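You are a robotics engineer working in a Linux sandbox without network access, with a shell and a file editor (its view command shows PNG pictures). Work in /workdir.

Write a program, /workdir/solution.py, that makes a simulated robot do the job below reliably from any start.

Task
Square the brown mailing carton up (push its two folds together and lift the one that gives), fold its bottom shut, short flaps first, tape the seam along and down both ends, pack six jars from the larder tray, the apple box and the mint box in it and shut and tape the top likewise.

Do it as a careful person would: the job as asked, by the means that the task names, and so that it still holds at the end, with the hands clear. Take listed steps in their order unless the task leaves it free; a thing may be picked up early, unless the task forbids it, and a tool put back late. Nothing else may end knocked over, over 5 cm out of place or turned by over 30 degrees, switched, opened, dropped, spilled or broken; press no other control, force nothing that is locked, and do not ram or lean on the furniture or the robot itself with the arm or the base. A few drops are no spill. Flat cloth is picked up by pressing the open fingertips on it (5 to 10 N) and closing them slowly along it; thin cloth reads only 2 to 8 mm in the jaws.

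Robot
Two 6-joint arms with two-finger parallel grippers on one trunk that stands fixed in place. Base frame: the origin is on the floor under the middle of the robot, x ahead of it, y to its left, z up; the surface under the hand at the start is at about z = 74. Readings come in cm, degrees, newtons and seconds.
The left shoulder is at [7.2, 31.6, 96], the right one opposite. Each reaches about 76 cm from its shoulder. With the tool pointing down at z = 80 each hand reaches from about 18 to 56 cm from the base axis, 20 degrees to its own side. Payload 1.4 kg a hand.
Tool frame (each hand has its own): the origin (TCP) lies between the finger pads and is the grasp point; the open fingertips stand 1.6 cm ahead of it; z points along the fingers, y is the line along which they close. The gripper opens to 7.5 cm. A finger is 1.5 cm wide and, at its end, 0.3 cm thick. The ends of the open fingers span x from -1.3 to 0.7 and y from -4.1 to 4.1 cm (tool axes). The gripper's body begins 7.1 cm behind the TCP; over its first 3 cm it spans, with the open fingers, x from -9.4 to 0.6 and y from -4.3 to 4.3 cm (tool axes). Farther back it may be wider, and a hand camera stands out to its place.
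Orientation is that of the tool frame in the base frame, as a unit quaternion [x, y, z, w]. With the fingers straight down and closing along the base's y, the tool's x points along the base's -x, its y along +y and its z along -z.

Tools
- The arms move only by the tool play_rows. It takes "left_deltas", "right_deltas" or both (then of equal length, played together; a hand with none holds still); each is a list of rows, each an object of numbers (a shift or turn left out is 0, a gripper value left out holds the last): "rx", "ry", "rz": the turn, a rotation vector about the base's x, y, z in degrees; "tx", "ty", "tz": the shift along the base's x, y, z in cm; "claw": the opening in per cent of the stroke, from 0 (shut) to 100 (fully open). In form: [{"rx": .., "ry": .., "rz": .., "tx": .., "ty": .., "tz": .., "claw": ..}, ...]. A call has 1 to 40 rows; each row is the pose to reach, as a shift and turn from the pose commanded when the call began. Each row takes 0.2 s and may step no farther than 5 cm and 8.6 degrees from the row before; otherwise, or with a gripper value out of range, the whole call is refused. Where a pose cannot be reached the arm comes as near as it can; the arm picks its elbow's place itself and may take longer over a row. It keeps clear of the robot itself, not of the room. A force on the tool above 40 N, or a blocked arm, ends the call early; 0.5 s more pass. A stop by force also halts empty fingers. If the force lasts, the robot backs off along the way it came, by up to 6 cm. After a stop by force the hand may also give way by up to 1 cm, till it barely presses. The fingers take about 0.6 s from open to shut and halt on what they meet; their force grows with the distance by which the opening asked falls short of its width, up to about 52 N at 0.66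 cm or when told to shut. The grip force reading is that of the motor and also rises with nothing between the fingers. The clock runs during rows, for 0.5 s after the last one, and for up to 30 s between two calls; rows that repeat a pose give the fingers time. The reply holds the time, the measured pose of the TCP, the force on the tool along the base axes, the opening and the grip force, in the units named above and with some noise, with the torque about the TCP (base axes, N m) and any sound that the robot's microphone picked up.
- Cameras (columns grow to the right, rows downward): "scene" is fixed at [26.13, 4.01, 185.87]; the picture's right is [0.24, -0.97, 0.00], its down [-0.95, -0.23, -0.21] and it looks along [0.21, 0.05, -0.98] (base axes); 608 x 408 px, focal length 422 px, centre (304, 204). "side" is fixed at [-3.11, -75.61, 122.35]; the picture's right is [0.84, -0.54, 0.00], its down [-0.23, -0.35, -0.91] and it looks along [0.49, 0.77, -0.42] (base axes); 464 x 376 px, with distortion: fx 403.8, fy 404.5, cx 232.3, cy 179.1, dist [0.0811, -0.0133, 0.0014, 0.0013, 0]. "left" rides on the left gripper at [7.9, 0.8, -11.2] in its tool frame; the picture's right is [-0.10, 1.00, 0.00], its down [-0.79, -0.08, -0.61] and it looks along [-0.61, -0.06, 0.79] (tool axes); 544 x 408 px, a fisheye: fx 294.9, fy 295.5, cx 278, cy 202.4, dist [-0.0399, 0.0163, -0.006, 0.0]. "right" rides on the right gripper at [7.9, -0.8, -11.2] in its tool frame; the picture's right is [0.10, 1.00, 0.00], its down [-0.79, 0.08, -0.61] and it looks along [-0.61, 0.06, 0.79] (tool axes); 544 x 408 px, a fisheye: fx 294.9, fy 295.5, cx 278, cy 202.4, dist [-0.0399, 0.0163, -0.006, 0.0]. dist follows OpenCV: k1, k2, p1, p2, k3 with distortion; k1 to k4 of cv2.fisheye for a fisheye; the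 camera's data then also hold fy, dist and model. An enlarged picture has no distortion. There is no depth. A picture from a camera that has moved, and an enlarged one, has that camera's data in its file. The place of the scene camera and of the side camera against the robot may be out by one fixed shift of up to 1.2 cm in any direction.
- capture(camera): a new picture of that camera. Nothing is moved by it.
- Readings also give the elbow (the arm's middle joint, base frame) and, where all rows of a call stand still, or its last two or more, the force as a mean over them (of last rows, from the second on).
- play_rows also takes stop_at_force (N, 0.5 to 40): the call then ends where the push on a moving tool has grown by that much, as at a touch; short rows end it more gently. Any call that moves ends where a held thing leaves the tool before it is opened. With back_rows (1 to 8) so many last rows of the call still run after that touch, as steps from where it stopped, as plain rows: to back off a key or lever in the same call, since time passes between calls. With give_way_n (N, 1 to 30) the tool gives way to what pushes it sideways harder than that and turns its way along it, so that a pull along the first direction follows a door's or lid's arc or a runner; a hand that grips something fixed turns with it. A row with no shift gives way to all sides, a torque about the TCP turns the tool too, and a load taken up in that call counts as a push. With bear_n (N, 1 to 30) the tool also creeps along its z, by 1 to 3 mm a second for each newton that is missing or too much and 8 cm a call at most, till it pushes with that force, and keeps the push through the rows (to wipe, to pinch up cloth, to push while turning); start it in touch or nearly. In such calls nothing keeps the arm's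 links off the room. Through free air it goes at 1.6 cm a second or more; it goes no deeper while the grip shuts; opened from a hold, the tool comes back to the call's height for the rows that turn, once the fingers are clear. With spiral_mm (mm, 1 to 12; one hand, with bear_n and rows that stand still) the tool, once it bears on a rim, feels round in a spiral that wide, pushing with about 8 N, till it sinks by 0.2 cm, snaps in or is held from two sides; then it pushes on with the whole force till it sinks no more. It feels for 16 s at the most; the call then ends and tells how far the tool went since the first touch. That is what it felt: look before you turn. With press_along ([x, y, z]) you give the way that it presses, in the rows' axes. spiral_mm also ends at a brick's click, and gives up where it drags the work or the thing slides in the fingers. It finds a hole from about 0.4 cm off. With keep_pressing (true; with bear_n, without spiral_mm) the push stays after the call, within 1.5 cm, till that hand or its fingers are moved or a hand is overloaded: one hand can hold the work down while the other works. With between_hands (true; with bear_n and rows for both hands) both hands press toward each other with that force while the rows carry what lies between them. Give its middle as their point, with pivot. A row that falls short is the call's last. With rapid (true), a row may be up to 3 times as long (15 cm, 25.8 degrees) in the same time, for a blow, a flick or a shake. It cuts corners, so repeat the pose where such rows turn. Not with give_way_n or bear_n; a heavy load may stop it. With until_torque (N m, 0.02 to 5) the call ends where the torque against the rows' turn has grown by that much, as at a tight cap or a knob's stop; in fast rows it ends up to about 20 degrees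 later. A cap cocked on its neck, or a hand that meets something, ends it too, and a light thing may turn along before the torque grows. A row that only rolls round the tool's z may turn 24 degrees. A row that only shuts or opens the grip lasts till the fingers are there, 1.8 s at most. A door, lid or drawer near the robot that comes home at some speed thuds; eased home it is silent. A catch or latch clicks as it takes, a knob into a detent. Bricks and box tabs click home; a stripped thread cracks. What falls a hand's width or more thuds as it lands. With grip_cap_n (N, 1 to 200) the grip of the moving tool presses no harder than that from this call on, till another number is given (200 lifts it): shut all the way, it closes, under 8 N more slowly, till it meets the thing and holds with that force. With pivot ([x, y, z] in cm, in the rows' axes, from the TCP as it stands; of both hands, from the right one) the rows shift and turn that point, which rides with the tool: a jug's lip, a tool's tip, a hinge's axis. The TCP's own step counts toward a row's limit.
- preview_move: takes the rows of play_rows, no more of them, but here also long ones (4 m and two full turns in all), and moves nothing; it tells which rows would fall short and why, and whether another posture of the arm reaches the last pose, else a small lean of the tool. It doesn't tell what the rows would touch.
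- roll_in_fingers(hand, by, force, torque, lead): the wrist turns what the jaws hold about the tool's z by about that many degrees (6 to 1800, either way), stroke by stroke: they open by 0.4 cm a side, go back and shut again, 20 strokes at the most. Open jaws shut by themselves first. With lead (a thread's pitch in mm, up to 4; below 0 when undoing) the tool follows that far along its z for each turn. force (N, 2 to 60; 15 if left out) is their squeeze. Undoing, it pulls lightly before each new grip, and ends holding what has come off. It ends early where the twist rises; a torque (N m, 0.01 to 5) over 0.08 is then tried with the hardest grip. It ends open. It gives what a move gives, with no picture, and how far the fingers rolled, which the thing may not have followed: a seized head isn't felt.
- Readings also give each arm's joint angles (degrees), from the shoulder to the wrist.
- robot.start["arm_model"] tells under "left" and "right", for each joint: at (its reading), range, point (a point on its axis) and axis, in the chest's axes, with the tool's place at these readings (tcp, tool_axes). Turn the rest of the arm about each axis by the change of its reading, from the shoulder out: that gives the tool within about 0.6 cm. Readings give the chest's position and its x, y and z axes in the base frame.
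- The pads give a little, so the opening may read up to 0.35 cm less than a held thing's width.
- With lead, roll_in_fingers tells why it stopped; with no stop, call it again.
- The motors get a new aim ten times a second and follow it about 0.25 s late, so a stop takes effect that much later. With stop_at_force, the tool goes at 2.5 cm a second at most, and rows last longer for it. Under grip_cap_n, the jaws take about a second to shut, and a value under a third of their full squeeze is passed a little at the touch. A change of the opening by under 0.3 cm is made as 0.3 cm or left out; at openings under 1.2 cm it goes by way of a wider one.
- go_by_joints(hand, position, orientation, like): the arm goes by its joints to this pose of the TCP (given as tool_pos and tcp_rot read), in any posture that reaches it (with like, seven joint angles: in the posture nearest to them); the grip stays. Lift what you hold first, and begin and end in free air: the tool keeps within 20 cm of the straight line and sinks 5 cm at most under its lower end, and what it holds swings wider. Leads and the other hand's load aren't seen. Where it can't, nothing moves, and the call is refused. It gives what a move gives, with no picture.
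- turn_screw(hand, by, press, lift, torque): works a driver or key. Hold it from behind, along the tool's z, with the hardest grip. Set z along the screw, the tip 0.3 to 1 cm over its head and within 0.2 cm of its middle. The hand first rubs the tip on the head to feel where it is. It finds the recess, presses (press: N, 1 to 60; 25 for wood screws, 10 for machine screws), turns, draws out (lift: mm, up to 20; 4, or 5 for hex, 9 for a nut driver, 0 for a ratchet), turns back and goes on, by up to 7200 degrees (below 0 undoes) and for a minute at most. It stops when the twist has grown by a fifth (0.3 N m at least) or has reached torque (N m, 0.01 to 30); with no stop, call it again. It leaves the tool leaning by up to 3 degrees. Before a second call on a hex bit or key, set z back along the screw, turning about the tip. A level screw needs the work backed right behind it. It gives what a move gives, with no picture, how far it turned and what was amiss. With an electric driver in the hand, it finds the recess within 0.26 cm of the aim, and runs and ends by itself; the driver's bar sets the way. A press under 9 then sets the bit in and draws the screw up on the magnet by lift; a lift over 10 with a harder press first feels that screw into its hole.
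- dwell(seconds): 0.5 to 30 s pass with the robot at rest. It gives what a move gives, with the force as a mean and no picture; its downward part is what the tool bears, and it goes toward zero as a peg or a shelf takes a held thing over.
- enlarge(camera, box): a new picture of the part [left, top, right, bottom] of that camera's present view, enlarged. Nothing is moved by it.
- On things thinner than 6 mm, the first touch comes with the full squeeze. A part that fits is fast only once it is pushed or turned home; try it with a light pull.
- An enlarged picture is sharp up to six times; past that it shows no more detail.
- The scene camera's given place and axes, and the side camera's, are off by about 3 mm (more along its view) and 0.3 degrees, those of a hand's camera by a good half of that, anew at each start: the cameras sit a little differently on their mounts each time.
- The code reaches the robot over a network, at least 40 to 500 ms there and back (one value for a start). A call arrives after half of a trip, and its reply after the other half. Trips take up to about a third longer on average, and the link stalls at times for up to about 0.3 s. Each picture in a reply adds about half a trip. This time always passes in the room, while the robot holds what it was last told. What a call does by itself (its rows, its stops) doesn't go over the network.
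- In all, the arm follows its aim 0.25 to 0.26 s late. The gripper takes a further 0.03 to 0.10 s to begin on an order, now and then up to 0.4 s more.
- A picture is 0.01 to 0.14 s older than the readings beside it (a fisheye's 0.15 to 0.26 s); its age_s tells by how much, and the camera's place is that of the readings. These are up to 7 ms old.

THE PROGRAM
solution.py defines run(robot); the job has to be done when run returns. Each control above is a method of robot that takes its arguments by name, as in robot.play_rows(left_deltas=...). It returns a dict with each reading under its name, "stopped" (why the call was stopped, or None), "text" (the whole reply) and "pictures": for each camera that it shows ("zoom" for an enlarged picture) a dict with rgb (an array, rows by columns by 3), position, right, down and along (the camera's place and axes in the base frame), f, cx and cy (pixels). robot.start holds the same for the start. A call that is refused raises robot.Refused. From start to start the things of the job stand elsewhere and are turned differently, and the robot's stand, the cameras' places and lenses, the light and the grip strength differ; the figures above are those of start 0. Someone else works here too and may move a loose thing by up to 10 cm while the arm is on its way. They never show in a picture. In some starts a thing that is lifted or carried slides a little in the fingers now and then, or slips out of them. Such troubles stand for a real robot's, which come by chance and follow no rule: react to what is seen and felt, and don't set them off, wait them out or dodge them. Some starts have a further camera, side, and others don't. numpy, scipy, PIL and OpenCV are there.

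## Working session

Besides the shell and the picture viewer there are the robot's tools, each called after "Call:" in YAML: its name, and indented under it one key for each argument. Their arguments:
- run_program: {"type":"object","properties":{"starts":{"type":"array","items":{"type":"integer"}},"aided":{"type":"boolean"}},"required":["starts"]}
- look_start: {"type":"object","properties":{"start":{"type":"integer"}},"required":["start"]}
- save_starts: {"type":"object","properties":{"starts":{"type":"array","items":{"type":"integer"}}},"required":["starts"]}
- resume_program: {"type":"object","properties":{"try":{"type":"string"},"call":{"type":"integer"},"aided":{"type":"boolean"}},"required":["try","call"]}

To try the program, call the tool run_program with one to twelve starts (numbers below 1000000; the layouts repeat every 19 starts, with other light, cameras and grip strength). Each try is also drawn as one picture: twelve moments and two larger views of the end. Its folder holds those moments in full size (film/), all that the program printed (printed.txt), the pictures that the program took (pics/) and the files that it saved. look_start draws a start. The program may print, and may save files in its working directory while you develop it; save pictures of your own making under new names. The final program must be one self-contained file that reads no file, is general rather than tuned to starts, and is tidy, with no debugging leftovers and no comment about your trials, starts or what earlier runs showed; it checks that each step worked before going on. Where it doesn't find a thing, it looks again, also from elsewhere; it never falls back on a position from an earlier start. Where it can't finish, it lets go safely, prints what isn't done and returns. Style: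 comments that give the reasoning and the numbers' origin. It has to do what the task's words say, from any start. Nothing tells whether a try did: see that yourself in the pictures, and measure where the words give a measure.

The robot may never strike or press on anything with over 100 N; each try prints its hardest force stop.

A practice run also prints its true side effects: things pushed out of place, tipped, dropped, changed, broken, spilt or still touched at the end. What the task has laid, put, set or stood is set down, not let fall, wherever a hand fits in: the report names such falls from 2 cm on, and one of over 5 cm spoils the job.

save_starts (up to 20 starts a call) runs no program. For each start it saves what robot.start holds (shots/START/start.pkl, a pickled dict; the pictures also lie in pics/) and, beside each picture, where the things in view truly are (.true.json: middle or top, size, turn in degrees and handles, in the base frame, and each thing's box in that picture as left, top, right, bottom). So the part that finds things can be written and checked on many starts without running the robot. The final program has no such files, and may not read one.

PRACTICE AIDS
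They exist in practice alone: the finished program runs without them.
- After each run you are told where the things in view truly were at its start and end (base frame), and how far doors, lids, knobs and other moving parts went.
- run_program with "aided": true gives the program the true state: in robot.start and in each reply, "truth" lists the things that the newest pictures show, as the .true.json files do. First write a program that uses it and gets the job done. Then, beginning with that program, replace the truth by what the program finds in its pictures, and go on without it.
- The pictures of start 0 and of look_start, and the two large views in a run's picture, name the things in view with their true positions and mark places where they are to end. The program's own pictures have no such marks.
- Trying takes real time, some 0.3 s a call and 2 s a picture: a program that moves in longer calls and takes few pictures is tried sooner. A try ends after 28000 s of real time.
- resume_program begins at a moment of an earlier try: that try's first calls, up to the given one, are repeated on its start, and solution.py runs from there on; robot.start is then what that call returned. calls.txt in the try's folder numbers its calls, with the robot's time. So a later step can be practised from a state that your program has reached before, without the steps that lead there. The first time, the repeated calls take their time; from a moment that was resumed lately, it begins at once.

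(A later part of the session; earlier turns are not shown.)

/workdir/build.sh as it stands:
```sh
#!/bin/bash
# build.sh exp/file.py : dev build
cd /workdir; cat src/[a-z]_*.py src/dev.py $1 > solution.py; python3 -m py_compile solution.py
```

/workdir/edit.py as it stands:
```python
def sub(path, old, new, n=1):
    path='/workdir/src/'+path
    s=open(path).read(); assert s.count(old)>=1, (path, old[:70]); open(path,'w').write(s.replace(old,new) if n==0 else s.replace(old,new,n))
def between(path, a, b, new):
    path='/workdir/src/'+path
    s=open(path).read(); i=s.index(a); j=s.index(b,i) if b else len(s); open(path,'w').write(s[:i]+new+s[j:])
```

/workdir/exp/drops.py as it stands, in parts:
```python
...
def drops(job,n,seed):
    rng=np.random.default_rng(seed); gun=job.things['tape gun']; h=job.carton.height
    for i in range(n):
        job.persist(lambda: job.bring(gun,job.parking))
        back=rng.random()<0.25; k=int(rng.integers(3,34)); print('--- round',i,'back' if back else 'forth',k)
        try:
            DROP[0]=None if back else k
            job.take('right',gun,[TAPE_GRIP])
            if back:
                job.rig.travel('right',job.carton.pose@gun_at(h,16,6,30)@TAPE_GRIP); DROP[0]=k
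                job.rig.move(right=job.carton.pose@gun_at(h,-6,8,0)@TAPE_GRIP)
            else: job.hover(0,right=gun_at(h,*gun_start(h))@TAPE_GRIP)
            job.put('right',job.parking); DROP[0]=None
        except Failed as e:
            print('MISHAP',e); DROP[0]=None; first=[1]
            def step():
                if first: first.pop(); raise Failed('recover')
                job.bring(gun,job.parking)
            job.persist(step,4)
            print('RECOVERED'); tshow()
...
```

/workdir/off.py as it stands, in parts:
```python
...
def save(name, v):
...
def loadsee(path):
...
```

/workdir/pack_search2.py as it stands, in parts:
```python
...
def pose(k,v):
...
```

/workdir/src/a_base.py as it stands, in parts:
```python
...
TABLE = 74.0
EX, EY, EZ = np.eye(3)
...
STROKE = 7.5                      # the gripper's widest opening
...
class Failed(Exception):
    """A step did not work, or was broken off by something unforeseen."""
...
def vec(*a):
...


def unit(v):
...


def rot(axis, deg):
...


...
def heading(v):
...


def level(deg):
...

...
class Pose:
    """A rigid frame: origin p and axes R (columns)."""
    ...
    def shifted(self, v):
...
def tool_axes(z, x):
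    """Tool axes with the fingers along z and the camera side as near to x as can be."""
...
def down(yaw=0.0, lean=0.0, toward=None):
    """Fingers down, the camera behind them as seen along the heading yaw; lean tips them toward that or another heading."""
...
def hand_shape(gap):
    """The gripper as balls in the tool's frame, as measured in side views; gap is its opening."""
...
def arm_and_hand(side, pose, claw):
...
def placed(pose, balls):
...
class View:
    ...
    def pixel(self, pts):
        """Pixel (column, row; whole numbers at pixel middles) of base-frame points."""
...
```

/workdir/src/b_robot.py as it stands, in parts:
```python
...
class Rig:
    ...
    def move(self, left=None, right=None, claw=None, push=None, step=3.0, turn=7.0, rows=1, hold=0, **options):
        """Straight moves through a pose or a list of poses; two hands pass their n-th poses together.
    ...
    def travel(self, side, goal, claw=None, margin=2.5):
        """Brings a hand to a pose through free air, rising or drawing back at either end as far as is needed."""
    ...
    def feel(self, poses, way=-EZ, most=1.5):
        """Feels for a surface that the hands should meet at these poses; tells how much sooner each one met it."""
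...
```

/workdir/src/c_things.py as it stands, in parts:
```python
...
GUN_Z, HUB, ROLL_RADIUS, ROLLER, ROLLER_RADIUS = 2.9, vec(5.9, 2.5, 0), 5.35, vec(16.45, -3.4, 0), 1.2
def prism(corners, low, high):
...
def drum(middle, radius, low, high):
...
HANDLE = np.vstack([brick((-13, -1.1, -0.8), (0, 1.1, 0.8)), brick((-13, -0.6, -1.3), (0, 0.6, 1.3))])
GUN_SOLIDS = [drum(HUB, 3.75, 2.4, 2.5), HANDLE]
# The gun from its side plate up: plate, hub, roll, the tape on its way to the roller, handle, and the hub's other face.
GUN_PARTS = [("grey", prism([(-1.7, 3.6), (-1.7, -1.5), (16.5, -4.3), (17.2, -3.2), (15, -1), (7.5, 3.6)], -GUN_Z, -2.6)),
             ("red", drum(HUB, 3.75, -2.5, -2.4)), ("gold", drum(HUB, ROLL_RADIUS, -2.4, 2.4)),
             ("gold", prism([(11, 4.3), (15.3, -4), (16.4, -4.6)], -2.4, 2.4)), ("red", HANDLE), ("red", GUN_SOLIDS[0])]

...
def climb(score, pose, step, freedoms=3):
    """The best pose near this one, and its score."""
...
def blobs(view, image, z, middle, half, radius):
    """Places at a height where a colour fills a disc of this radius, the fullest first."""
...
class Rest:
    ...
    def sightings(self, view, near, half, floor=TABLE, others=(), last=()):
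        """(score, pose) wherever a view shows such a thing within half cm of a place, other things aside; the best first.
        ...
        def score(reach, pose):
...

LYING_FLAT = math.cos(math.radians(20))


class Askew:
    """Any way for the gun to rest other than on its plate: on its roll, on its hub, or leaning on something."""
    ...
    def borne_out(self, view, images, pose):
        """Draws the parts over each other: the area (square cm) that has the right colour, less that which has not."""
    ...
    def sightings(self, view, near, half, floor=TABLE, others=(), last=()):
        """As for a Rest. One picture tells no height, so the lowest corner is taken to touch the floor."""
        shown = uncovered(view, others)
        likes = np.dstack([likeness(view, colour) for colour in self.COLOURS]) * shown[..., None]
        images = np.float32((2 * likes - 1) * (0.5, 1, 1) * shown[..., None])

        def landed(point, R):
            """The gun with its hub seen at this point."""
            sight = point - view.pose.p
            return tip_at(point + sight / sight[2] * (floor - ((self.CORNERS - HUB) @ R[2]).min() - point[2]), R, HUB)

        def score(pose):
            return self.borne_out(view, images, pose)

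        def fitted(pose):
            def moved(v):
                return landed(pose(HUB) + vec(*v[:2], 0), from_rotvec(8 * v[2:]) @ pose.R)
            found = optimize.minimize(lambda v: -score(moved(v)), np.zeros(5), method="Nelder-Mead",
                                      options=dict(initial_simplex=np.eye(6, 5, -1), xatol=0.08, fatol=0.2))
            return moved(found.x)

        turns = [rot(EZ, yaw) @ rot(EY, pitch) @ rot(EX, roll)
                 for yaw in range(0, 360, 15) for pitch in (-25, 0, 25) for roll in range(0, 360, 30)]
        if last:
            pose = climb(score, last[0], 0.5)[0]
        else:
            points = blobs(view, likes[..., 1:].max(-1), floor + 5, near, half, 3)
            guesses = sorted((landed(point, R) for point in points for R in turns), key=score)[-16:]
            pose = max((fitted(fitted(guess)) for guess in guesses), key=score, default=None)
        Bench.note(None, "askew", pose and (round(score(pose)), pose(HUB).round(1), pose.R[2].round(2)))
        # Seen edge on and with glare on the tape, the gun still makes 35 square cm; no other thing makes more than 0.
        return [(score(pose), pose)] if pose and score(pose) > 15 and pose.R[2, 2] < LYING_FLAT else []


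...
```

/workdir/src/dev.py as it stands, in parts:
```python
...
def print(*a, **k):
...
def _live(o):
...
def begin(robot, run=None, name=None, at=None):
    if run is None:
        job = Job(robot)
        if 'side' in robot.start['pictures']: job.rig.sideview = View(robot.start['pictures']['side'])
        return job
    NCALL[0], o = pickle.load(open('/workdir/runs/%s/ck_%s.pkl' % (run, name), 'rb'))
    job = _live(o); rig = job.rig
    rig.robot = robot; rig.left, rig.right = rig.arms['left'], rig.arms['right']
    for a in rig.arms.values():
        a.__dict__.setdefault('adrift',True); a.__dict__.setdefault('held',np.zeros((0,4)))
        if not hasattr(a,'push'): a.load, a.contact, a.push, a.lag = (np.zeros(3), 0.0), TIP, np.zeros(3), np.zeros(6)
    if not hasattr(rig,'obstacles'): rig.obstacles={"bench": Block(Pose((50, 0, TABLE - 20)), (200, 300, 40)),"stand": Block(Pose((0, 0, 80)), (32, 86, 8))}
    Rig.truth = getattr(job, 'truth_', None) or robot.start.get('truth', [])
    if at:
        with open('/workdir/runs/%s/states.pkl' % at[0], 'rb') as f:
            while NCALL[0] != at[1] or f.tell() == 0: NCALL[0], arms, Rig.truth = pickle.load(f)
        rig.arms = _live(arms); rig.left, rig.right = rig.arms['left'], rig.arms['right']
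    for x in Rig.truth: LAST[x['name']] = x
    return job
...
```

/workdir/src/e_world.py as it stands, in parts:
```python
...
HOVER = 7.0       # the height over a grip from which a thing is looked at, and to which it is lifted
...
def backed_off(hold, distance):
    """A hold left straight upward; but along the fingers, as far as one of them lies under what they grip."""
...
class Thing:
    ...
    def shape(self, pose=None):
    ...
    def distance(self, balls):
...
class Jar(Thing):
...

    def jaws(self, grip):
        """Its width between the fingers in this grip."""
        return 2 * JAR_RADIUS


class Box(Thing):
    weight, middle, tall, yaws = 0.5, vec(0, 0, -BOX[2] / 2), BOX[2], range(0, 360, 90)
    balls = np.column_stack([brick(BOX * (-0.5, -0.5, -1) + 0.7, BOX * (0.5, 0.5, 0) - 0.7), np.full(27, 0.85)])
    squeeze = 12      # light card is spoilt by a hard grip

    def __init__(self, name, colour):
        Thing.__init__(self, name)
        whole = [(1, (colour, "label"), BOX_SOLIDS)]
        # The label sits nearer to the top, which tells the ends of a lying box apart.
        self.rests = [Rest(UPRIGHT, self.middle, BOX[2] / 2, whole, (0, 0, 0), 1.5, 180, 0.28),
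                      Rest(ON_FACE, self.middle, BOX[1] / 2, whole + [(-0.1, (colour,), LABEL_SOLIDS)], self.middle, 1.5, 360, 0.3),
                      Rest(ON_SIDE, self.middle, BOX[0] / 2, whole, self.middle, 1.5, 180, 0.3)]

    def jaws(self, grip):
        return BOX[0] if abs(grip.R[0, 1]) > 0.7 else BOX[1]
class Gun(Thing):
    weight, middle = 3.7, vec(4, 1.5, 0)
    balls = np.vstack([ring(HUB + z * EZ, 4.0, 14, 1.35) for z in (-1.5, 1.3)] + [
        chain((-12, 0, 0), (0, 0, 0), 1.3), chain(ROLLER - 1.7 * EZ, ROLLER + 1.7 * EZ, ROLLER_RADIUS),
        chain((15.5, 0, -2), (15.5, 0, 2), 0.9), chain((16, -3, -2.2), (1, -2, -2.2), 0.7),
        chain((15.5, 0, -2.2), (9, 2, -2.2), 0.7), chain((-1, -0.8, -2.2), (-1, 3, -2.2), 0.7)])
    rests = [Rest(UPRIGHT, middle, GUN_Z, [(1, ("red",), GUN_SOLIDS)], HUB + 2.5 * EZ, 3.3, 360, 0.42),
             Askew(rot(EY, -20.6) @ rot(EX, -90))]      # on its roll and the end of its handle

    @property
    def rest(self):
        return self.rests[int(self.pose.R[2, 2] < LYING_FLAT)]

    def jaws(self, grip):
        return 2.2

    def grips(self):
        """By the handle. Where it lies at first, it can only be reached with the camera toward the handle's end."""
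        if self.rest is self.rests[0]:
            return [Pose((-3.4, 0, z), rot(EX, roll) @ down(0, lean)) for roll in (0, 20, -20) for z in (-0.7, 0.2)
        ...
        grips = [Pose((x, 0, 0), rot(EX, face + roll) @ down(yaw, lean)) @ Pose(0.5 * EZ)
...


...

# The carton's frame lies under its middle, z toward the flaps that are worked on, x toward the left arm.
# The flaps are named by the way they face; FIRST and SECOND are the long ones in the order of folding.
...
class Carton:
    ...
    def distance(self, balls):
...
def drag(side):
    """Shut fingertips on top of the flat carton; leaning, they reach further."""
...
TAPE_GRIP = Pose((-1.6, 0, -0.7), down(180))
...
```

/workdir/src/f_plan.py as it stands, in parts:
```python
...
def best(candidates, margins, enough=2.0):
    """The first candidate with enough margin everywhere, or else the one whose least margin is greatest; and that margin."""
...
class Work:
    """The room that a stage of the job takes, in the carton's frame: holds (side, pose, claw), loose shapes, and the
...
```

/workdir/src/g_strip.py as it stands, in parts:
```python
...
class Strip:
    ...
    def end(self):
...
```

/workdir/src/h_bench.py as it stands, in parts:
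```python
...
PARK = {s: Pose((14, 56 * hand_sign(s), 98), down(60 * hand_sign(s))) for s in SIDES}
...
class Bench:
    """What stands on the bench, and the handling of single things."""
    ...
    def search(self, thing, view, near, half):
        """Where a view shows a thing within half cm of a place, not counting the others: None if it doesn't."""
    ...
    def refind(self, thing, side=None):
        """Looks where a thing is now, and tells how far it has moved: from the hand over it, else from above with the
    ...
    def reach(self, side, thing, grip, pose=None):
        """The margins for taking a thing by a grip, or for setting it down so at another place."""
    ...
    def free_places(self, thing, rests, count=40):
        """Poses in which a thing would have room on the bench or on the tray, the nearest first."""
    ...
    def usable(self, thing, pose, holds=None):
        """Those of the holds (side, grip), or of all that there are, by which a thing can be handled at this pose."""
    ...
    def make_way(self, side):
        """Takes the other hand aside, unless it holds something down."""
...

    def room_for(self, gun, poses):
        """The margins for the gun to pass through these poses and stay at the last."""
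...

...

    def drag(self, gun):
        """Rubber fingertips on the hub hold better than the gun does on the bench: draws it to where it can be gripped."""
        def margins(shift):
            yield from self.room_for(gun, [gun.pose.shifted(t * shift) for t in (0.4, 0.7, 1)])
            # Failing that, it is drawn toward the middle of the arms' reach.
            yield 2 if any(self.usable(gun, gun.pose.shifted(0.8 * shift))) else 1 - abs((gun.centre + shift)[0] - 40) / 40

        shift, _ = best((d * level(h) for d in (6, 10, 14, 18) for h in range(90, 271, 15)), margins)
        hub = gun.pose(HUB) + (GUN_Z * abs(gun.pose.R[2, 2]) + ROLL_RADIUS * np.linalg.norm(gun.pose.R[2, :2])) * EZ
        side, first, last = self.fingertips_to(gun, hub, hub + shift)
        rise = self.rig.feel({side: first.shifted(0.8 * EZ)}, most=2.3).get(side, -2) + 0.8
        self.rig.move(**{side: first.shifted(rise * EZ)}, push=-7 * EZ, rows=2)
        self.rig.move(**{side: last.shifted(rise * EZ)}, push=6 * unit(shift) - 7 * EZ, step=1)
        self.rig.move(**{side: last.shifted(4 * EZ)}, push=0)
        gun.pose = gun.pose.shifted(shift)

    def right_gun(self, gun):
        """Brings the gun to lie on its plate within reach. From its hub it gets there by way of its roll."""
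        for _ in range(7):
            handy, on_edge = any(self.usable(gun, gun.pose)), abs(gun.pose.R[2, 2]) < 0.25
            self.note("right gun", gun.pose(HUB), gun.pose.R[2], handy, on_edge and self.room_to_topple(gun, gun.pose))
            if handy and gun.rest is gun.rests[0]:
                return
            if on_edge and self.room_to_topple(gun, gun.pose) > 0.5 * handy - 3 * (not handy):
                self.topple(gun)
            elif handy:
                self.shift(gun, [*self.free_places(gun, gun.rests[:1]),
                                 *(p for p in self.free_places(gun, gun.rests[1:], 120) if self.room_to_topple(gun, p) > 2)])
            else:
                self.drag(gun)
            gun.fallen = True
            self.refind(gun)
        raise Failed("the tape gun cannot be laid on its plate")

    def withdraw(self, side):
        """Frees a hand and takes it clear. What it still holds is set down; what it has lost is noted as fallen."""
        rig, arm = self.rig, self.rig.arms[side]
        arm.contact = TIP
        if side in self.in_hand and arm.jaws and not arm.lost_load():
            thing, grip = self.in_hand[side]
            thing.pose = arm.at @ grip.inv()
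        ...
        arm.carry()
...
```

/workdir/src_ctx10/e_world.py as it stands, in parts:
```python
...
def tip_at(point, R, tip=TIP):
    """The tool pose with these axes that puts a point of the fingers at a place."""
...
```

View /workdir/v.png

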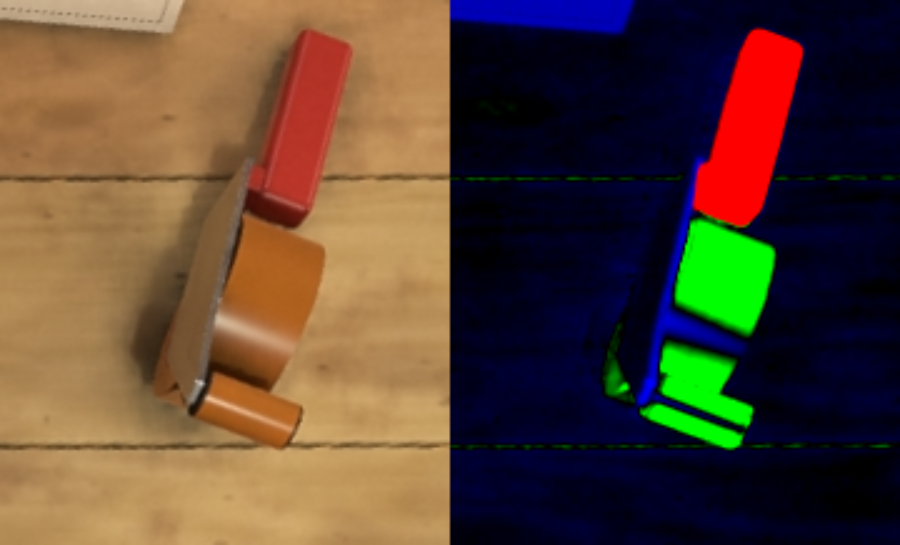

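```bash
cd /workdir; cat > k2.py <<'E'
exec(open('off.py').read())
import sys,time
Bench.note=lambda s,*w: None
F='065_start61/find182 065_start43/find576 064_start43/find370 068_start42/find325 068_start42/find338 068_start42/find361 068_start42/find380 068_start42/find399 068_start42/find408 068_start42/find489 068_start42/find207 068_start42/find232'.split()
for f in F:
    try: v,D=loadsee('runs/'+f)
    except Exception as e: print(f,e); continue
    gun=D['things']['tape gun']; A=Gun.rests[1]; t0=time.time()
    others=[t for t in D['things'].values() if isinstance(t,Thing) and t is not gun]
    r=A.sightings(v,D['near'],D['half'],TABLE,others)
    print(f,[(round(s),p(HUB).round(1).tolist(),p.R[2].round(2).tolist(),round(heading(p.R[:,0]))) for s,p in r],'%.0fs'%(time.time()-t0))
E
OMP_NUM_THREADS=1 python3 k2.py
python3 - <<'E'
exec(open('/workdir/edit.py').read())
sub('c_things.py','''("gold", prism([(11, 4.3), (15.3, -4), (16.4, -4.6)], -2.4, 2.4)), ("red", HANDLE), ("red", GUN_SOLIDS[0])]''',
'''("gold", prism([(11, 4.3), (15.3, -4), (16.4, -4.6)], -2.4, 2.4)), ("gold", drum(ROLLER, ROLLER_RADIUS, -2.4, 2.4)),
             ("red", HANDLE), ("red", GUN_SOLIDS[0])]''')
sub('c_things.py','the tape on its way to the roller, handle,','the tape on its way, roller, handle,')
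sub('c_things.py','''        images = np.float32((2 * likes - 1) * (0.5, 1, 1) * shown[..., None])
''','''        # The plate may mirror the wood, and glare on the tape looks grey: neither counts much against a pose.
        grey, red, gold = np.moveaxis(likes, -1, 0)
        images = np.float32(np.dstack([0.7 * grey - 0.2, 2 * red - 1, 2 * np.maximum(gold, 0.45 * grey) - 1]) * shown[..., None])
''')
sub('c_things.py','''            return self.borne_out(view, images, pose)
''','''            """Even where it leans on something, its hub is hardly higher than on its roll."""
            return self.borne_out(view, images, pose) - 6 * max(pose(HUB)[2] - floor - ROLL_RADIUS - 1, 0)
''')
E
OMP_NUM_THREADS=1 python3 k2.py
```

```text
065_start61/find182 [(36, [63.8, -29.8, 79.4], [0.35, -0.94, 0.04], 128)] 2s
065_start43/find576 [(71, [63.2, -24.8, 79.4], [0.31, -0.95, 0.02], -172)] 2s
064_start43/find370 [(82, [34.3, -25.3, 78.8], [-0.36, -0.37, -0.86], -5)] 2s
068_start42/find325 [(109, [56.2, -27.0, 79.4], [-0.46, -0.89, -0.0], 115)] 2s
068_start42/find338 [(37, [64.7, -31.3, 86.7], [-0.69, 0.67, -0.26], -176)] 2s
068_start42/find361 [(39, [65.5, -32.1, 86.7], [-0.69, 0.65, -0.3], -172)] 2s
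068_start42/find380 [(51, [68.6, -33.6, 79.5], [0.35, -0.93, 0.08], 160)] 2s
068_start42/find399 [(90, [59.4, -31.9, 79.5], [-0.3, -0.95, 0.08], 153)] 2s
068_start42/find408 [(61, [60.4, -35.2, 79.8], [0.27, -0.93, 0.26], -170)] 2s
068_start42/find489 [(95, [61.6, -29.5, 79.5], [-0.16, -0.98, 0.09], 166)] 2s
068_start42/find207 [] 3s
068_start42/find232 [] 3s
065_start61/find182 [(42, [64.0, -29.8, 79.4], [0.35, -0.94, 0.01], 127)] 2s
065_start43/find576 [(87, [63.1, -24.7, 79.5], [0.36, -0.93, 0.05], -173)] 2s
064_start43/find370 [(57, [34.5, -23.9, 79.5], [0.3, -0.61, -0.73], 14)] 2s
068_start42/find325 [(117, [56.2, -26.9, 79.4], [-0.42, -0.91, -0.0], 115)] 3s
068_start42/find338 [(62, [67.4, -32.9, 79.4], [0.35, -0.94, 0.02], 160)] 3s
068_start42/find361 [(62, [68.2, -33.2, 79.4], [0.35, -0.94, 0.03], 159)] 3s
068_start42/find380 [(60, [69.1, -33.3, 79.3], [0.35, -0.94, 0.0], 159)] 3s
068_start42/find399 [(96, [59.4, -31.8, 79.4], [-0.12, -0.99, 0.05], 150)] 3s
068_start42/find408 [(68, [60.5, -34.7, 79.8], [0.36, -0.9, 0.24], -175)] 3s
068_start42/find489 [(100, [61.8, -29.4, 79.5], [-0.02, -1.0, 0.07], 162)] 3s
068_start42/find207 [] 3s
068_start42/find232 [] 3s
```

```bash
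cd /workdir; python3 - <<'E'
exec(open('/workdir/edit.py').read())
sub('c_things.py','0.7 * grey - 0.2, 2 * red - 1, 2 * np.maximum(gold, 0.45 * grey) - 1','grey - 0.25, 2 * red - 1, 2 * np.maximum(gold, 0.25 * grey) - 1')
E
OMP_NUM_THREADS=1 python3 k2.py; cat > k3.py <<'E'
exec(open('off.py').read())
Bench.note=lambda s,*w: None
out=[]
for f in ('064_start43/find370','068_start42/find408','065_start61/find182'):
    v,D=loadsee('runs/'+f); gun=D['things']['tape gun']; A=Gun.rests[1]
    others=[t for t in D['things'].values() if isinstance(t,Thing) and t is not gun]
    s,p=A.sightings(v,D['near'],D['half'],TABLE,others)[0]; img=cv2.resize(v.rgb,None,fx=2,fy=2)
    for c,solid in GUN_PARTS: cv2.polylines(img,[cv2.convexHull((2*v.pixel(p(solid))).astype(np.int32))],True,dict(grey=(255,255,255),red=(0,255,255),gold=(0,0,255))[c],1)
    c=(2*v.pixel(p(gun.middle))).astype(int); out.append(np.pad(img,((200,200),(200,200),(0,0)))[c[1]:c[1]+400,c[0]:c[0]+400])
save('v.png',np.hstack(out))
E
OMP_NUM_THREADS=1 python3 k3.py
```

```text
065_start61/find182 [(41, [63.9, -29.7, 79.6], [0.37, -0.93, 0.0], 128)] 2s
065_start43/find576 [(81, [63.2, -25.6, 79.7], [0.36, -0.92, 0.17], -172)] 2s
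064_start43/find370 [(100, [34.4, -25.3, 78.7], [-0.35, -0.35, -0.87], -5)] 2s
068_start42/find325 [(117, [56.3, -26.6, 79.5], [-0.57, -0.82, -0.05], 114)] 3s
068_start42/find338 [(61, [67.4, -32.8, 79.3], [0.35, -0.94, 0.0], 159)] 3s
068_start42/find361 [(61, [68.2, -33.2, 79.4], [0.35, -0.94, 0.01], 160)] 3s
068_start42/find380 [(60, [68.9, -33.6, 79.4], [0.35, -0.94, 0.05], 160)] 3s
068_start42/find399 [(95, [59.8, -31.7, 79.3], [-0.13, -0.99, 0.0], 150)] 3s
068_start42/find408 [(66, [60.6, -34.8, 79.7], [0.35, -0.92, 0.2], -173)] 3s
068_start42/find489 [(100, [61.8, -29.4, 79.5], [-0.02, -1.0, 0.07], 163)] 3s
068_start42/find207 [] 3s
068_start42/find232 [] 3s
```

View /workdir/v.png

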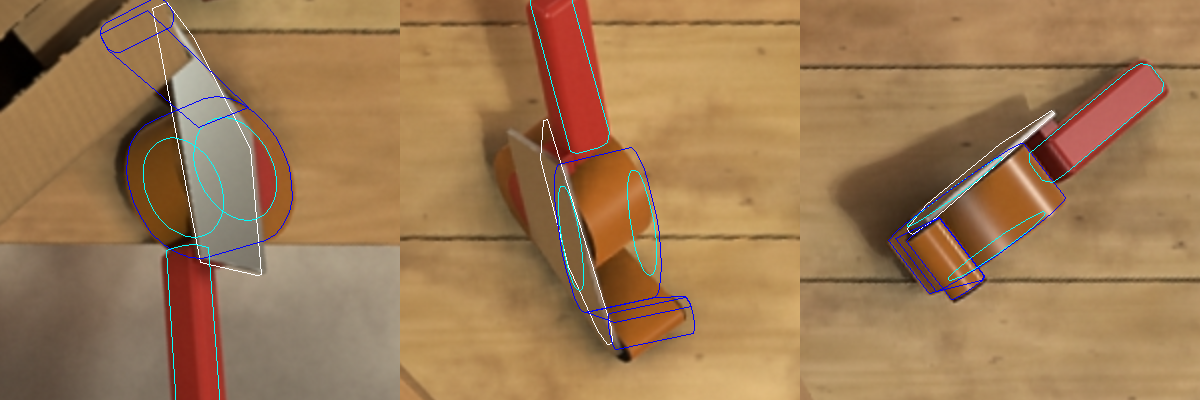

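```bash
cd /workdir; python3 - <<'E'
exec(open('/workdir/edit.py').read())
sub('c_things.py','grey - 0.25, 2 * red','0.8 * grey - 0.1, 2 * red')
between('c_things.py','        if last:\n            pose = climb','        Bench.note(None, "askew"','''        points = [] if last else blobs(view, likes[..., 1:].max(-1), floor + 5, near, half, 3)
        guesses = sorted((landed(point, R) for point in points for R in turns), key=score)[-16:]
        fits = [climb(score, pose, 0.5)[0] for pose in last] + [fitted(fitted(guess)) for guess in guesses]
        if not fits:
            return []
        # Unless something props it up, it stands exactly on its roll.
        pose = max(fits, key=score)
        on_roll, found = climb(score, landed(pose(HUB), rot(EZ, heading(pose.R[:, 0])) @ self.pose.R), 0.7)
        pose = on_roll if found > 0.8 * score(pose) else pose
''')
sub('c_things.py','pose and (round(score(pose)), pose(HUB).round(1), pose.R[2].round(2))','round(score(pose)), pose(HUB).round(1), pose.R[2].round(2)')
sub('c_things.py','if pose and score(pose) > 15','if score(pose) > 25')
sub('c_things.py','still makes 35 square cm; no other thing makes more than 0.','still makes 40 square cm; no other thing makes more than 10.')
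E
sed -n '/def sightings(self, view, near, half, floor=TABLE, others=(), last=()):\n        """As for/,$p' src/c_things.py | head -5; grep -n "def between" -A8 edit.py; OMP_NUM_THREADS=1 python3 k2.py; sed -n '/As for a Rest/,/^def gun_sits/p' src/c_things.py | tail -22
```

```text
4:def between(path, a, b, new):
5-    path='/workdir/src/'+path
6-    s=open(path).read(); i=s.index(a); j=s.index(b,i) if b else len(s); open(path,'w').write(s[:i]+new+s[j:])
065_start61/find182 [(42, [64.0, -29.8, 79.3], [0.35, -0.94, 0.0], 127)] 2s
065_start43/find576 [(94, [63.2, -24.7, 79.3], [0.35, -0.94, 0.0], -174)] 2s
064_start43/find370 [(100, [34.3, -25.3, 78.9], [-0.38, -0.32, -0.87], -6)] 2s
068_start42/find325 [(118, [56.1, -26.9, 79.4], [-0.43, -0.9, 0.02], 115)] 2s
068_start42/find338 [(64, [67.5, -32.8, 79.3], [0.35, -0.94, 0.0], 160)] 3s
068_start42/find361 [(63, [68.2, -33.0, 79.3], [0.35, -0.94, 0.0], 160)] 3s
068_start42/find380 [(62, [69.1, -33.4, 79.3], [0.35, -0.94, 0.0], 160)] 3s
068_start42/find399 [(98, [59.7, -31.7, 79.4], [-0.14, -0.99, 0.01], 150)] 3s
068_start42/find408 [(67, [60.5, -33.6, 79.3], [0.35, -0.94, 0.0], -177)] 3s
068_start42/find489 [(103, [62.0, -29.1, 79.4], [-0.01, -1.0, -0.01], 162)] 3s
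068_start42/find207 [] 3s
068_start42/find232 [] 3s
                return landed(pose(HUB) + vec(*v[:2], 0), from_rotvec(8 * v[2:]) @ pose.R)
            found = optimize.minimize(lambda v: -score(moved(v)), np.zeros(5), method="Nelder-Mead",
                                      options=dict(initial_simplex=np.eye(6, 5, -1), xatol=0.08, fatol=0.2))
            return moved(found.x)

        turns = [rot(EZ, yaw) @ rot(EY, pitch) @ rot(EX, roll)
                 for yaw in range(0, 360, 15) for pitch in (-25, 0, 25) for roll in range(0, 360, 30)]
        points = [] if last else blobs(view, likes[..., 1:].max(-1), floor + 5, near, half, 3)
        guesses = sorted((landed(point, R) for point in points for R in turns), key=score)[-16:]
        fits = [climb(score, pose, 0.5)[0] for pose in last] + [fitted(fitted(guess)) for guess in guesses]
        if not fits:
            return []
        # Unless something props it up, it stands exactly on its roll.
        pose = max(fits, key=score)
        on_roll, found = climb(score, landed(pose(HUB), rot(EZ, heading(pose.R[:, 0])) @ self.pose.R), 0.7)
        pose = on_roll if found > 0.8 * score(pose) else pose
        Bench.note(None, "askew", round(score(pose)), pose(HUB).round(1), pose.R[2].round(2))
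        # Seen edge on and with glare on the tape, the gun still makes 40 square cm; no other thing makes more than 10.
        return [(score(pose), pose)] if score(pose) > 25 and pose.R[2, 2] < LYING_FLAT else []


def gun_sits_right(view, gun):
```

```bash
cd /workdir; python3 - <<'E'
exec(open('/workdir/edit.py').read())
sub('c_things.py','for pitch in (-25, 0, 25) for','for pitch in (-25, 0, 25, 50) for')
between('c_things.py','        # Unless something props it up','        Bench.note(None, "askew"','''        # Unless something props it up, it stands exactly on its roll.
        pose = max(fits, key=score)
        on_roll = max((climb(score, landed(pose(HUB), rot(EZ, heading(pose.R[:, 0])) @ R), 0.7)[0] for R in ON_ROLL), key=score)
        pose = on_roll if score(on_roll) > 0.85 * score(pose) else pose
''')
sub('c_things.py','''LYING_FLAT = math.cos(math.radians(20))
''','''LYING_FLAT = math.cos(math.radians(20))
ON_ROLL = [rot(EY, pitch) @ rot(EX, -90) for pitch in (-20.6, 49.3)]     # with the handle's end down, and with the roller down
''')
sub('e_world.py','''             Askew(rot(EY, -20.6) @ rot(EX, -90))]      # on its roll and the end of its handle
''','''             Askew(ON_ROLL[0])]
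    # Set down on the rim of its roll, up to 50 degrees from lying flat, it goes over onto its plate.
    tilts = [Askew(rot(EX, 90 - tilt) @ ON_ROLL[0]) for tilt in (22, 36, 50)]
''')
between('e_world.py','''    def jaws(self, grip):
        return 2.2''','# The carton\'s frame lies under','''    def jaws(self, grip):
        return 5.2 if grip.p[0] > 0 else 2.2

    def grips(self):
        """By the handle; where it lies at first, that can only be reached with the camera toward the handle's end.
        A fallen gun is also taken across its roll and plate."""
        if self.rest is self.rests[0]:
            return [Pose((-3.4, 0, z), rot(EX, roll) @ down(0, lean)) for roll in (0, 20, -20) for z in (-0.7, 0.2)
                    for lean in (25, 12, 38, 50)] + [TAPE_GRIP] + [Pose((-3.4, 0, -0.7), down(180, lean)) for lean in (15, 30)]
        grips = [Pose(HUB + 3.7 * level(np.clip(way, -150, -60)) - 0.2 * EZ, tool_axes(-level(way), level(way + camera)))
                 for way in sorted(range(-180, 30, 15), key=lambda w: abs(w + 90)) for camera in (90, -90)]
        grips += [Pose((x, 0, 0), rot(EX, face + roll) @ down(yaw, lean)) @ Pose(0.5 * EZ)
                  for roll in (0, 20, -20) for x in (-3.6, -6) for face in (0, 90, 180, 270)
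                  for yaw, lean in ((0, 25), (0, 45), (0, 10), (180, 0), (180, 25), (180, -25))]
        return [g for g in grips if (self.pose @ g).R[2, 2] < -0.2 and all(
            self.distance(placed(backed_off(self.pose @ g, d), hand_shape(min(self.jaws(g) + 3, STROKE)))) > 0.5 for d in (0, 3, HOVER))]


''')
between('h_bench.py','    def room_for(self, gun, poses):','    def withdraw(self, side):','''    def drag(self, gun):
        """Rubber fingertips on the roll hold better than the gun does on the bench: draws it to where it can be gripped."""
        def room(shift):
            poses = [gun.pose.shifted(t * shift) for t in (0.4, 0.7, 1)]
            yield from self.margins(Work([], [gun.shape(p) for p in poses], poses[-1](np.array([HUB, ROLLER]))), (gun.name, "bench"))
            # Failing that, it is drawn toward the middle of the arms' reach.
            yield 2 if any(self.usable(gun, gun.pose.shifted(0.8 * shift), holds)) else 1 - abs((gun.centre + shift)[0] - 40) / 40

        def margins(hold):
            side, first = hold
            yield from self.margins(Work([(side, first.shifted(d), 0) for d in (0 * EZ, shift, 4 * EZ)], [], []), (gun.name,))
            yield 2 * gun.distance(arm_and_hand(side, first.shifted(2 * EZ), 0))

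        rig, holds = self.rig, list(itertools.product(SIDES, gun.grips()))
        shift, _ = best((d * level(h) for d in (6, 10, 14, 18) for h in range(90, 271, 15)), room)
        top = gun.pose(HUB) + (GUN_Z * abs(gun.pose.R[2, 2]) + ROLL_RADIUS * np.linalg.norm(gun.pose.R[2, :2])) * EZ
        (side, first), margin = best(((side, tip_at(top, down(toward + roll, lean, toward))) for lean in range(0, 61, 10)
                                      for side in SIDES for toward in range(-90, 91, 30) for roll in (0, 45, -45, 90, -90)), margins)
        self.note("drag", side, top, shift, first.R[:, 2], margin)
        if margin < 0.5:
            raise Failed("the tape gun is out of reach")
        self.make_way(side)
        rig.travel(side, first.shifted(4 * EZ), 0)
        rig.move(**{side: first.shifted(2 * EZ)}, step=1)
        first = first.shifted((rig.feel({side: first.shifted(0.8 * EZ)}, most=2.3).get(side, -2) + 0.8) * EZ)
        rig.move(**{side: first}, push=-7 * EZ, rows=2)
        rig.move(**{side: first.shifted(shift)}, push=6 * unit(shift) - 7 * EZ, step=1)
        rig.move(**{side: first.shifted(shift + 5 * EZ)}, push=0)
        gun.pose = gun.pose.shifted(shift)

    def right_gun(self, gun):
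        """Brings the gun to lie on its plate within reach. From its hub it gets there by way of its roll."""
        for _ in range(7):
            handy = any(self.usable(gun, gun.pose))
            self.note("right gun", gun.pose(HUB), gun.pose.R[2], handy)
            if handy and gun.rest is gun.rests[0]:
                return
            if handy:
                rests = [gun.rests[0], *gun.tilts] + gun.rests[1:] * int(gun.pose.R[2, 2] < -0.4)
                self.shift(gun, [pose for rest in rests for pose in self.free_places(gun, [rest])])
            else:
                self.drag(gun)
            gun.fallen = True
            self.refind(gun)
        raise Failed("the tape gun cannot be laid on its plate")

''')
E
OMP_NUM_THREADS=1 python3 k2.py | cut -c1-120
cat > k.py <<'E'
exec(open('off.py').read())
import time
class R: start=None
def load(run,k):
    N,o=pickle.load(open('/workdir/runs/%s/ck_%s.pkl'%(run,k),'rb')); job=_live(o); rig=job.rig; rig.left,rig.right=rig.arms['left'],rig.arms['right']; return job
Bench.note=lambda s,*w: w[0] not in ('askew','fits') and print('   ',*[x.round(1) if isinstance(x,np.ndarray) else x for x in w])
for run,ck,f in (('065_start61',5,'065_start61/find182'),('065_start43',16,'065_start43/find576'),('065_start43',5,'064_start43/find370'),
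    ('065_start42',6,'068_start42/find325'),('065_start42',6,'068_start42/find338'),('065_start42',6,'068_start42/find408'),('065_start42',6,'068_start42/find489')):
    job=load(run,ck); v,D=loadsee('runs/'+f); job.things.clear(); job.things.update(D['things']); gun=job.things['tape gun']
    for s in SIDES: a=job.rig.arms[s]; a.aim=a.at=PARK[s]; a.push=np.zeros(3)
    gun.fallen=True; gun.pose=job.search(gun,v,D['near'],D['half']); t0=time.time()
    print(f,len(gun.grips()),'usable',len(list(job.usable(gun,gun.pose))))
    job.rig.travel=lambda *a,**k:0; job.rig.move=lambda *a,**k:0; job.rig.feel=lambda *a,**k:{}; job.refind=lambda *a:0
    job.take=lambda side,thing,grips: (print('    take',side,grips[0].p,(gun.pose@grips[0]).R[:,2],(gun.pose@grips[0]).R[:,0]),grips[0])[1]
    def put(side,pose):
        if pose.R[2,2]>0.5: pose=tip_at(vec(*pose(HUB)[:2],TABLE+GUN_Z),rot(EZ,heading(pose.R[:,0])),HUB)
        gun.pose=pose
    job.put=put
    try: job.right_gun(gun)
    except Failed as e: print('FAILED',e)
    print('    cpu',round(time.time()-t0))
E
OMP_NUM_THREADS=1 python3 k.py | sed 's/array//g; s/  */ /g' | cut -c1-130
```

```text
065_start61/find182 [(42, [64.0, -29.8, 79.3], [0.35, -0.94, 0.0], 127)] 3s
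065_start43/find576 [(95, [63.3, -24.7, 79.3], [0.35, -0.94, 0.0], -174)] 3s
064_start43/find370 [(100, [34.3, -25.3, 78.9], [-0.38, -0.32, -0.87], -6)] 3s
068_start42/find325 [(109, [57.1, -28.8, 79.4], [-0.76, -0.65, 0.0], 114)] 3s
068_start42/find338 [(64, [67.4, -32.8, 79.3], [0.35, -0.94, 0.0], 159)] 3s
068_start42/find361 [(63, [68.2, -33.0, 79.3], [0.35, -0.94, 0.0], 160)] 3s
068_start42/find380 [(62, [69.1, -33.4, 79.3], [0.35, -0.94, 0.0], 160)] 3s
068_start42/find399 [(88, [60.5, -31.8, 79.4], [-0.76, -0.65, 0.0], 159)] 3s
068_start42/find408 [(69, [63.4, -32.4, 79.4], [-0.76, -0.65, 0.0], -144)] 3s
068_start42/find489 [(95, [63.7, -29.2, 79.4], [-0.76, -0.65, 0.0], 175)] 3s
068_start42/find207 [] 4s
068_start42/find232 [] 4s
[0] 0s search tape gun F scene moved [ 6.6 -6.6] up [ 0.4 -0.9 0. ] 
065_start61/find182 43 usable 3
 right gun [ 64. -29.8 79.3] [ 0.4 -0.9 0. ] True
 shift tape gun 3 True 2.4771046652147715 ('right', ([ 45.3, -30. , 78.3]), ([ 0.1, -0.4, 0.9]))
 take right [-3.51 0.17 -0.46] [ 0.57 0.78 -0.25] [ 0.67 -0.62 -0.4 ]
 right gun [ 47.4 -29.8 76.9] [0. 0. 1.] True
 cpu 2
[0] 0s search tape gun F scene moved [11.7 5.4] up [ 0.4 -0.9 0. ] 
065_start43/find576 43 usable 0
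 right gun [ 63.3 -24.7 79.3] [ 0.4 -0.9 0. ] False
 drag right [ 63.3 -24.7 84.7] [-7.1 7.1 0. ] [ 0.3 -0. -0.9] 3.6880899996171053
 right gun [ 56.2 -17.6 79.3] [ 0.4 -0.9 0. ] True
 shift tape gun 1 True 1.2719212699658757 ('right', ([ 40.3, -23.1, 78.3]), ([ 0.1, -0.4, 0.9]))
 take right [ 7.75 -0.7 -0.2 ] [ 0.41 0.05 -0.91] [-0.91 -0.1 -0.41]
 right gun [ 38.6 -24.4 76.9] [0. 0. 1.] True
 cpu 2
[0] 0s search tape gun F scene moved [-8.2 14.8] up [-0.4 -0.3 -0.9] 
064_start43/find370 49 usable 13
 right gun [ 34.3 -25.3 78.9] [-0.4 -0.3 -0.9] True
 shift tape gun 13 True 2.54153019846631 ('left', ([ 35. , -40.3, 79.8]), ([ 0.3, -0.7, 0.6]))
 take left [-5.79 0.43 0.15] [ 0.09 -0.71 -0.7 ] [-0.97 -0.22 0.1 ]
 right gun [ 35.2 -42.4 76.9] [0. 0. 1.] True
 cpu 4
[0] 0s search tape gun F scene moved [ 0.4 -0.9] up [-0.8 -0.7 0. ] 
068_start42/find325 64 usable 18
 right gun [ 57.1 -28.8 79.4] [-0.8 -0.7 0. ] True
 shift tape gun 18 True 4.091685606152211 ('right', ([ 44. , -30. , 76.9]), ([0., 0., 1.]))
 take right [-3.39 -0. -0.45] [ 0.71 0.63 -0.32] [-0.63 0.36 -0.69]
 right gun [ 44.1 -27.9 76.9] [0. 0. 1.] True
 cpu 3
[0] 0s search tape gun F scene moved [10.6 -4.5] up [ 0.4 -0.9 0. ] 
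068_start42/find338 43 usable 0
 right gun [ 67.4 -32.8 79.3] [ 0.4 -0.9 0. ] False
 drag right [ 67.4 -32.8 84.7] [-17.4 4.7 0. ] [ 0.5 -0. -0.9] 3.0784759668263457
 right gun [ 50.1 -28.1 79.3] [ 0.4 -0.9 0. ] True
 shift tape gun 3 True 3.4892464149749713 ('right', ([ 37.3, -27.9, 78.3]), ([ 0.1, -0.4, 0.9]))
 take right [-3.81 0.15 -0.43] [ 0.57 0.7 -0.44] [-0.7 0.69 0.18]
 right gun [ 35.3 -27. 76.9] [0. 0. 1.] True
 cpu 3
[0] 0s search tape gun F scene moved [-0.2 -0.6] up [-0.8 -0.7 0. ] 
068_start42/find408 64 usable 14
 right gun [ 63.4 -32.4 79.4] [-0.8 -0.7 0. ] True
 shift tape gun 14 True 2.943652516241997 ('right', ([ 38.9, -36.7, 78.3]), ([ 0.1, -0.4, 0.9]))
 take right [ 5.9 -1.2 -0.2] [ 0.61 0.45 -0.65] [-0.52 -0.39 -0.76]
 right gun [ 38. -38.7 76.9] [0. 0. 1.] True
 cpu 3
[0] 0s search tape gun F scene moved [ 1.1 -5.8] up [-0.8 -0.7 0. ] 
068_start42/find489 64 usable 14
 right gun [ 63.7 -29.2 79.4] [-0.8 -0.7 0. ] True
 shift tape gun 14 True 2.760327628728626 ('right', ([ 38.9, -33.7, 78.3]), ([ 0.1, -0.4, 0.9]))
 take right [ 6.86 -1.07 -0.2 ] [ 0.9 -0.08 -0.43] [-0.43 0.04 -0.9 ]
 right gun [ 38. -35.7 76.9] [0. 0. 1.] True
 cpu 3
```

```bash
cd /workdir; sed -i "s#for f in ('064_start43/find370','068_start42/find408','065_start61/find182'):#for f in ('068_start42/find325','068_start42/find399','068_start42/find408','068_start42/find489'):#" k3.py; OMP_NUM_THREADS=1 python3 k3.py
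```

```text
(no output)
```

View /workdir/v.png

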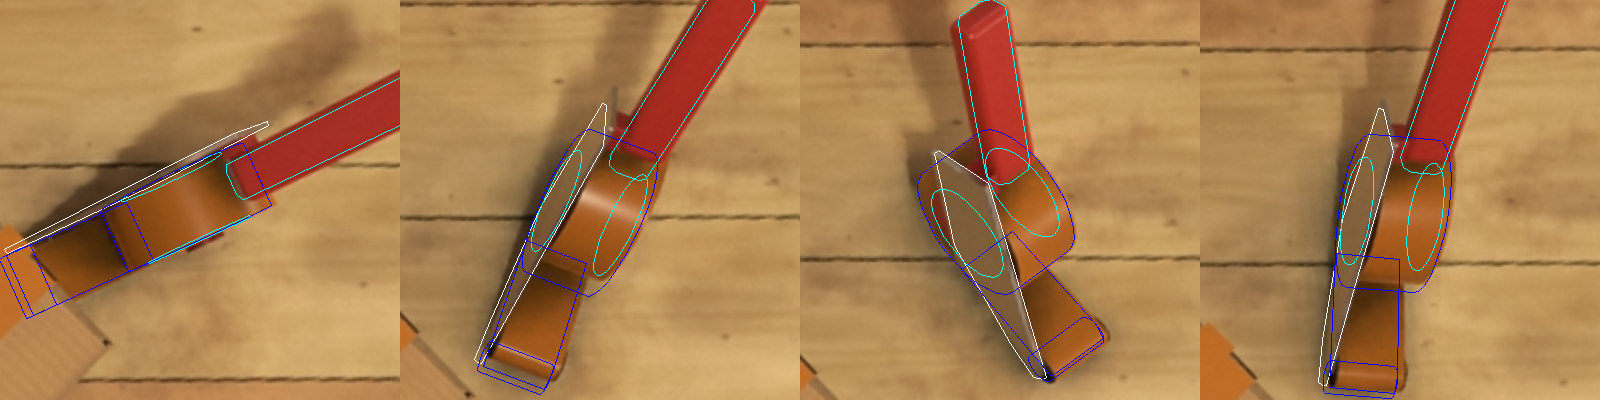

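```bash
cd /workdir; cat exp/drops.py > exp/x.py; echo "def run(robot): with_drops(robot,6,10,2)" >> exp/x.py; sed -i 's/k=int(rng.integers(3,34))/k=int(rng.integers(14,34))/' exp/x.py; ./build.sh exp/x.py && echo ok
```

```text
ok
```

Call:
resume_program:
  try: "065_start42"
  call: 182
  aided: true

```text
start 42: the program ran to its end; ended at 489 s after 68 calls; force stops 0; side effects: pc gun is still touched; picture: runs/069_start42/film.png
truly, at the start (base frame, cm): brown mailing carton middle [46.8, -1.4, 74.2], turned -110.0 degrees; jar middle [54.5, 17.3, 77.7], turned -99.0 degrees; brown mailing carton inside top [42.8, 0.0, 81.8], turned -110.0 degrees; jar middle [54.5, 25.7, 77.7], turned -81.0 degrees; jar middle [62.4, 17.3, 77.7], turned -81.0 degrees; jar middle [62.4, 25.7, 77.7], turned -90.0 degrees; jar middle [46.6, 25.7, 77.7], turned -99.0 degrees; jar middle [46.6, 17.3, 77.7], turned -90.0 degrees; apple box middle [48.8, -52.2, 77.6], turned -100.0 degrees; mint box middle [63.3, -55.7, 77.6], turned -74.0 degrees; brown mailing carton back bottom flap middle [33.6, -12.6, 75.1], turned to 0.0 degrees (shut 90.0, open 0.0); brown mailing carton right bottom flap middle [32.7, -16.0, 74.4], turned to -0.0 degrees (shut 90.0, open 0.0); brown mailing carton back wall middle [41.7, -15.5, 75.1], turned to 178.0 degrees (shut 90.0, open 0.0); brown mailing carton right wall middle [40.5, -18.9, 74.4], turned to 2.0 degrees (shut 90.0, open 0.0); brown mailing carton front bottom flap middle [38.7, 1.5, 74.2], turned to 0.0 degrees (shut 90.0, open 0.0); brown mailing carton left bottom flap middle [40.2, 4.7, 74.8], turned to 0.0 degrees (shut 90.0, open 0.0)
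truly, at the end (base frame, cm): brown mailing carton middle [37.7, -11.9, 86.4], turned -44.0 degrees; jar middle [54.5, 17.3, 77.7], turned -99.0 degrees; brown mailing carton inside top [43.0, -6.3, 90.6], turned -44.0 degrees; jar middle [54.5, 25.7, 77.7], turned -81.0 degrees; jar middle [62.4, 17.3, 77.7], turned -81.0 degrees; jar middle [62.4, 25.7, 77.7], turned -90.0 degrees; jar middle [46.6, 25.7, 77.7], turned -99.0 degrees; jar middle [46.6, 17.3, 77.7], turned -90.0 degrees; apple box middle [48.8, -52.2, 77.6], turned -100.0 degrees; mint box middle [64.2, -55.7, 77.6], turned -90.0 degrees; red tape gun middle [35.6, -48.3, 76.9], turned 30.0 degrees; brown mailing carton front top flap middle [37.7, -11.8, 77.8], turned to 0.4 degrees (shut 90.0, open 0.0); brown mailing carton right top flap middle [51.3, -14.3, 78.2], turned to 0.0 degrees (shut 90.0, open 0.0); brown mailing carton right wall middle [51.3, -14.3, 86.4], turned to 87.4 degrees (shut 90.0, open 0.0); larder tray middle [54.5, 21.5, 74.7], turned -90.0 degrees; brown mailing carton left wall middle [35.2, 1.2, 86.4], turned to 87.4 degrees (shut 90.0, open 0.0)
truly, parts that move: brown mailing carton back bottom flap turns from 90 (shut) to 0 (open) degrees: 0 at the start, 0 to 0 on the way, 0 at the end; brown mailing carton right bottom flap turns from 90 (shut) to 0 (open) degrees: -0 at the start, -0 to 90 on the way, 90 at the end; brown mailing carton back wall turns from 90 (shut) to 0 (open) degrees: 178 at the start, 178 to 178 on the way, 178 at the end; brown mailing carton right wall turns from 90 (shut) to 0 (open) degrees: 2 at the start, 2 to 87.4 on the way, 87.4 at the end; brown mailing carton front bottom flap turns from 90 (shut) to 0 (open) degrees: 0 at the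 start, 0 to 90.3 on the way, 90.3 at the end; brown mailing carton left bottom flap turns from 90 (shut) to 0 (open) degrees: 0 at the start, 0 to 90 on the way, 90 at the end; brown mailing carton front top flap turns from 90 (shut) to 0 (open) degrees: 0.4 at the start, 0.4 to 0.4 on the way, 0.4 at the end; brown mailing carton right top flap turns from 90 (shut) to 0 (open) degrees: 0 at the start, 0 to 0 on the way, 0 at the end
FAILED 7 drops something is in the way of the tape gun
```

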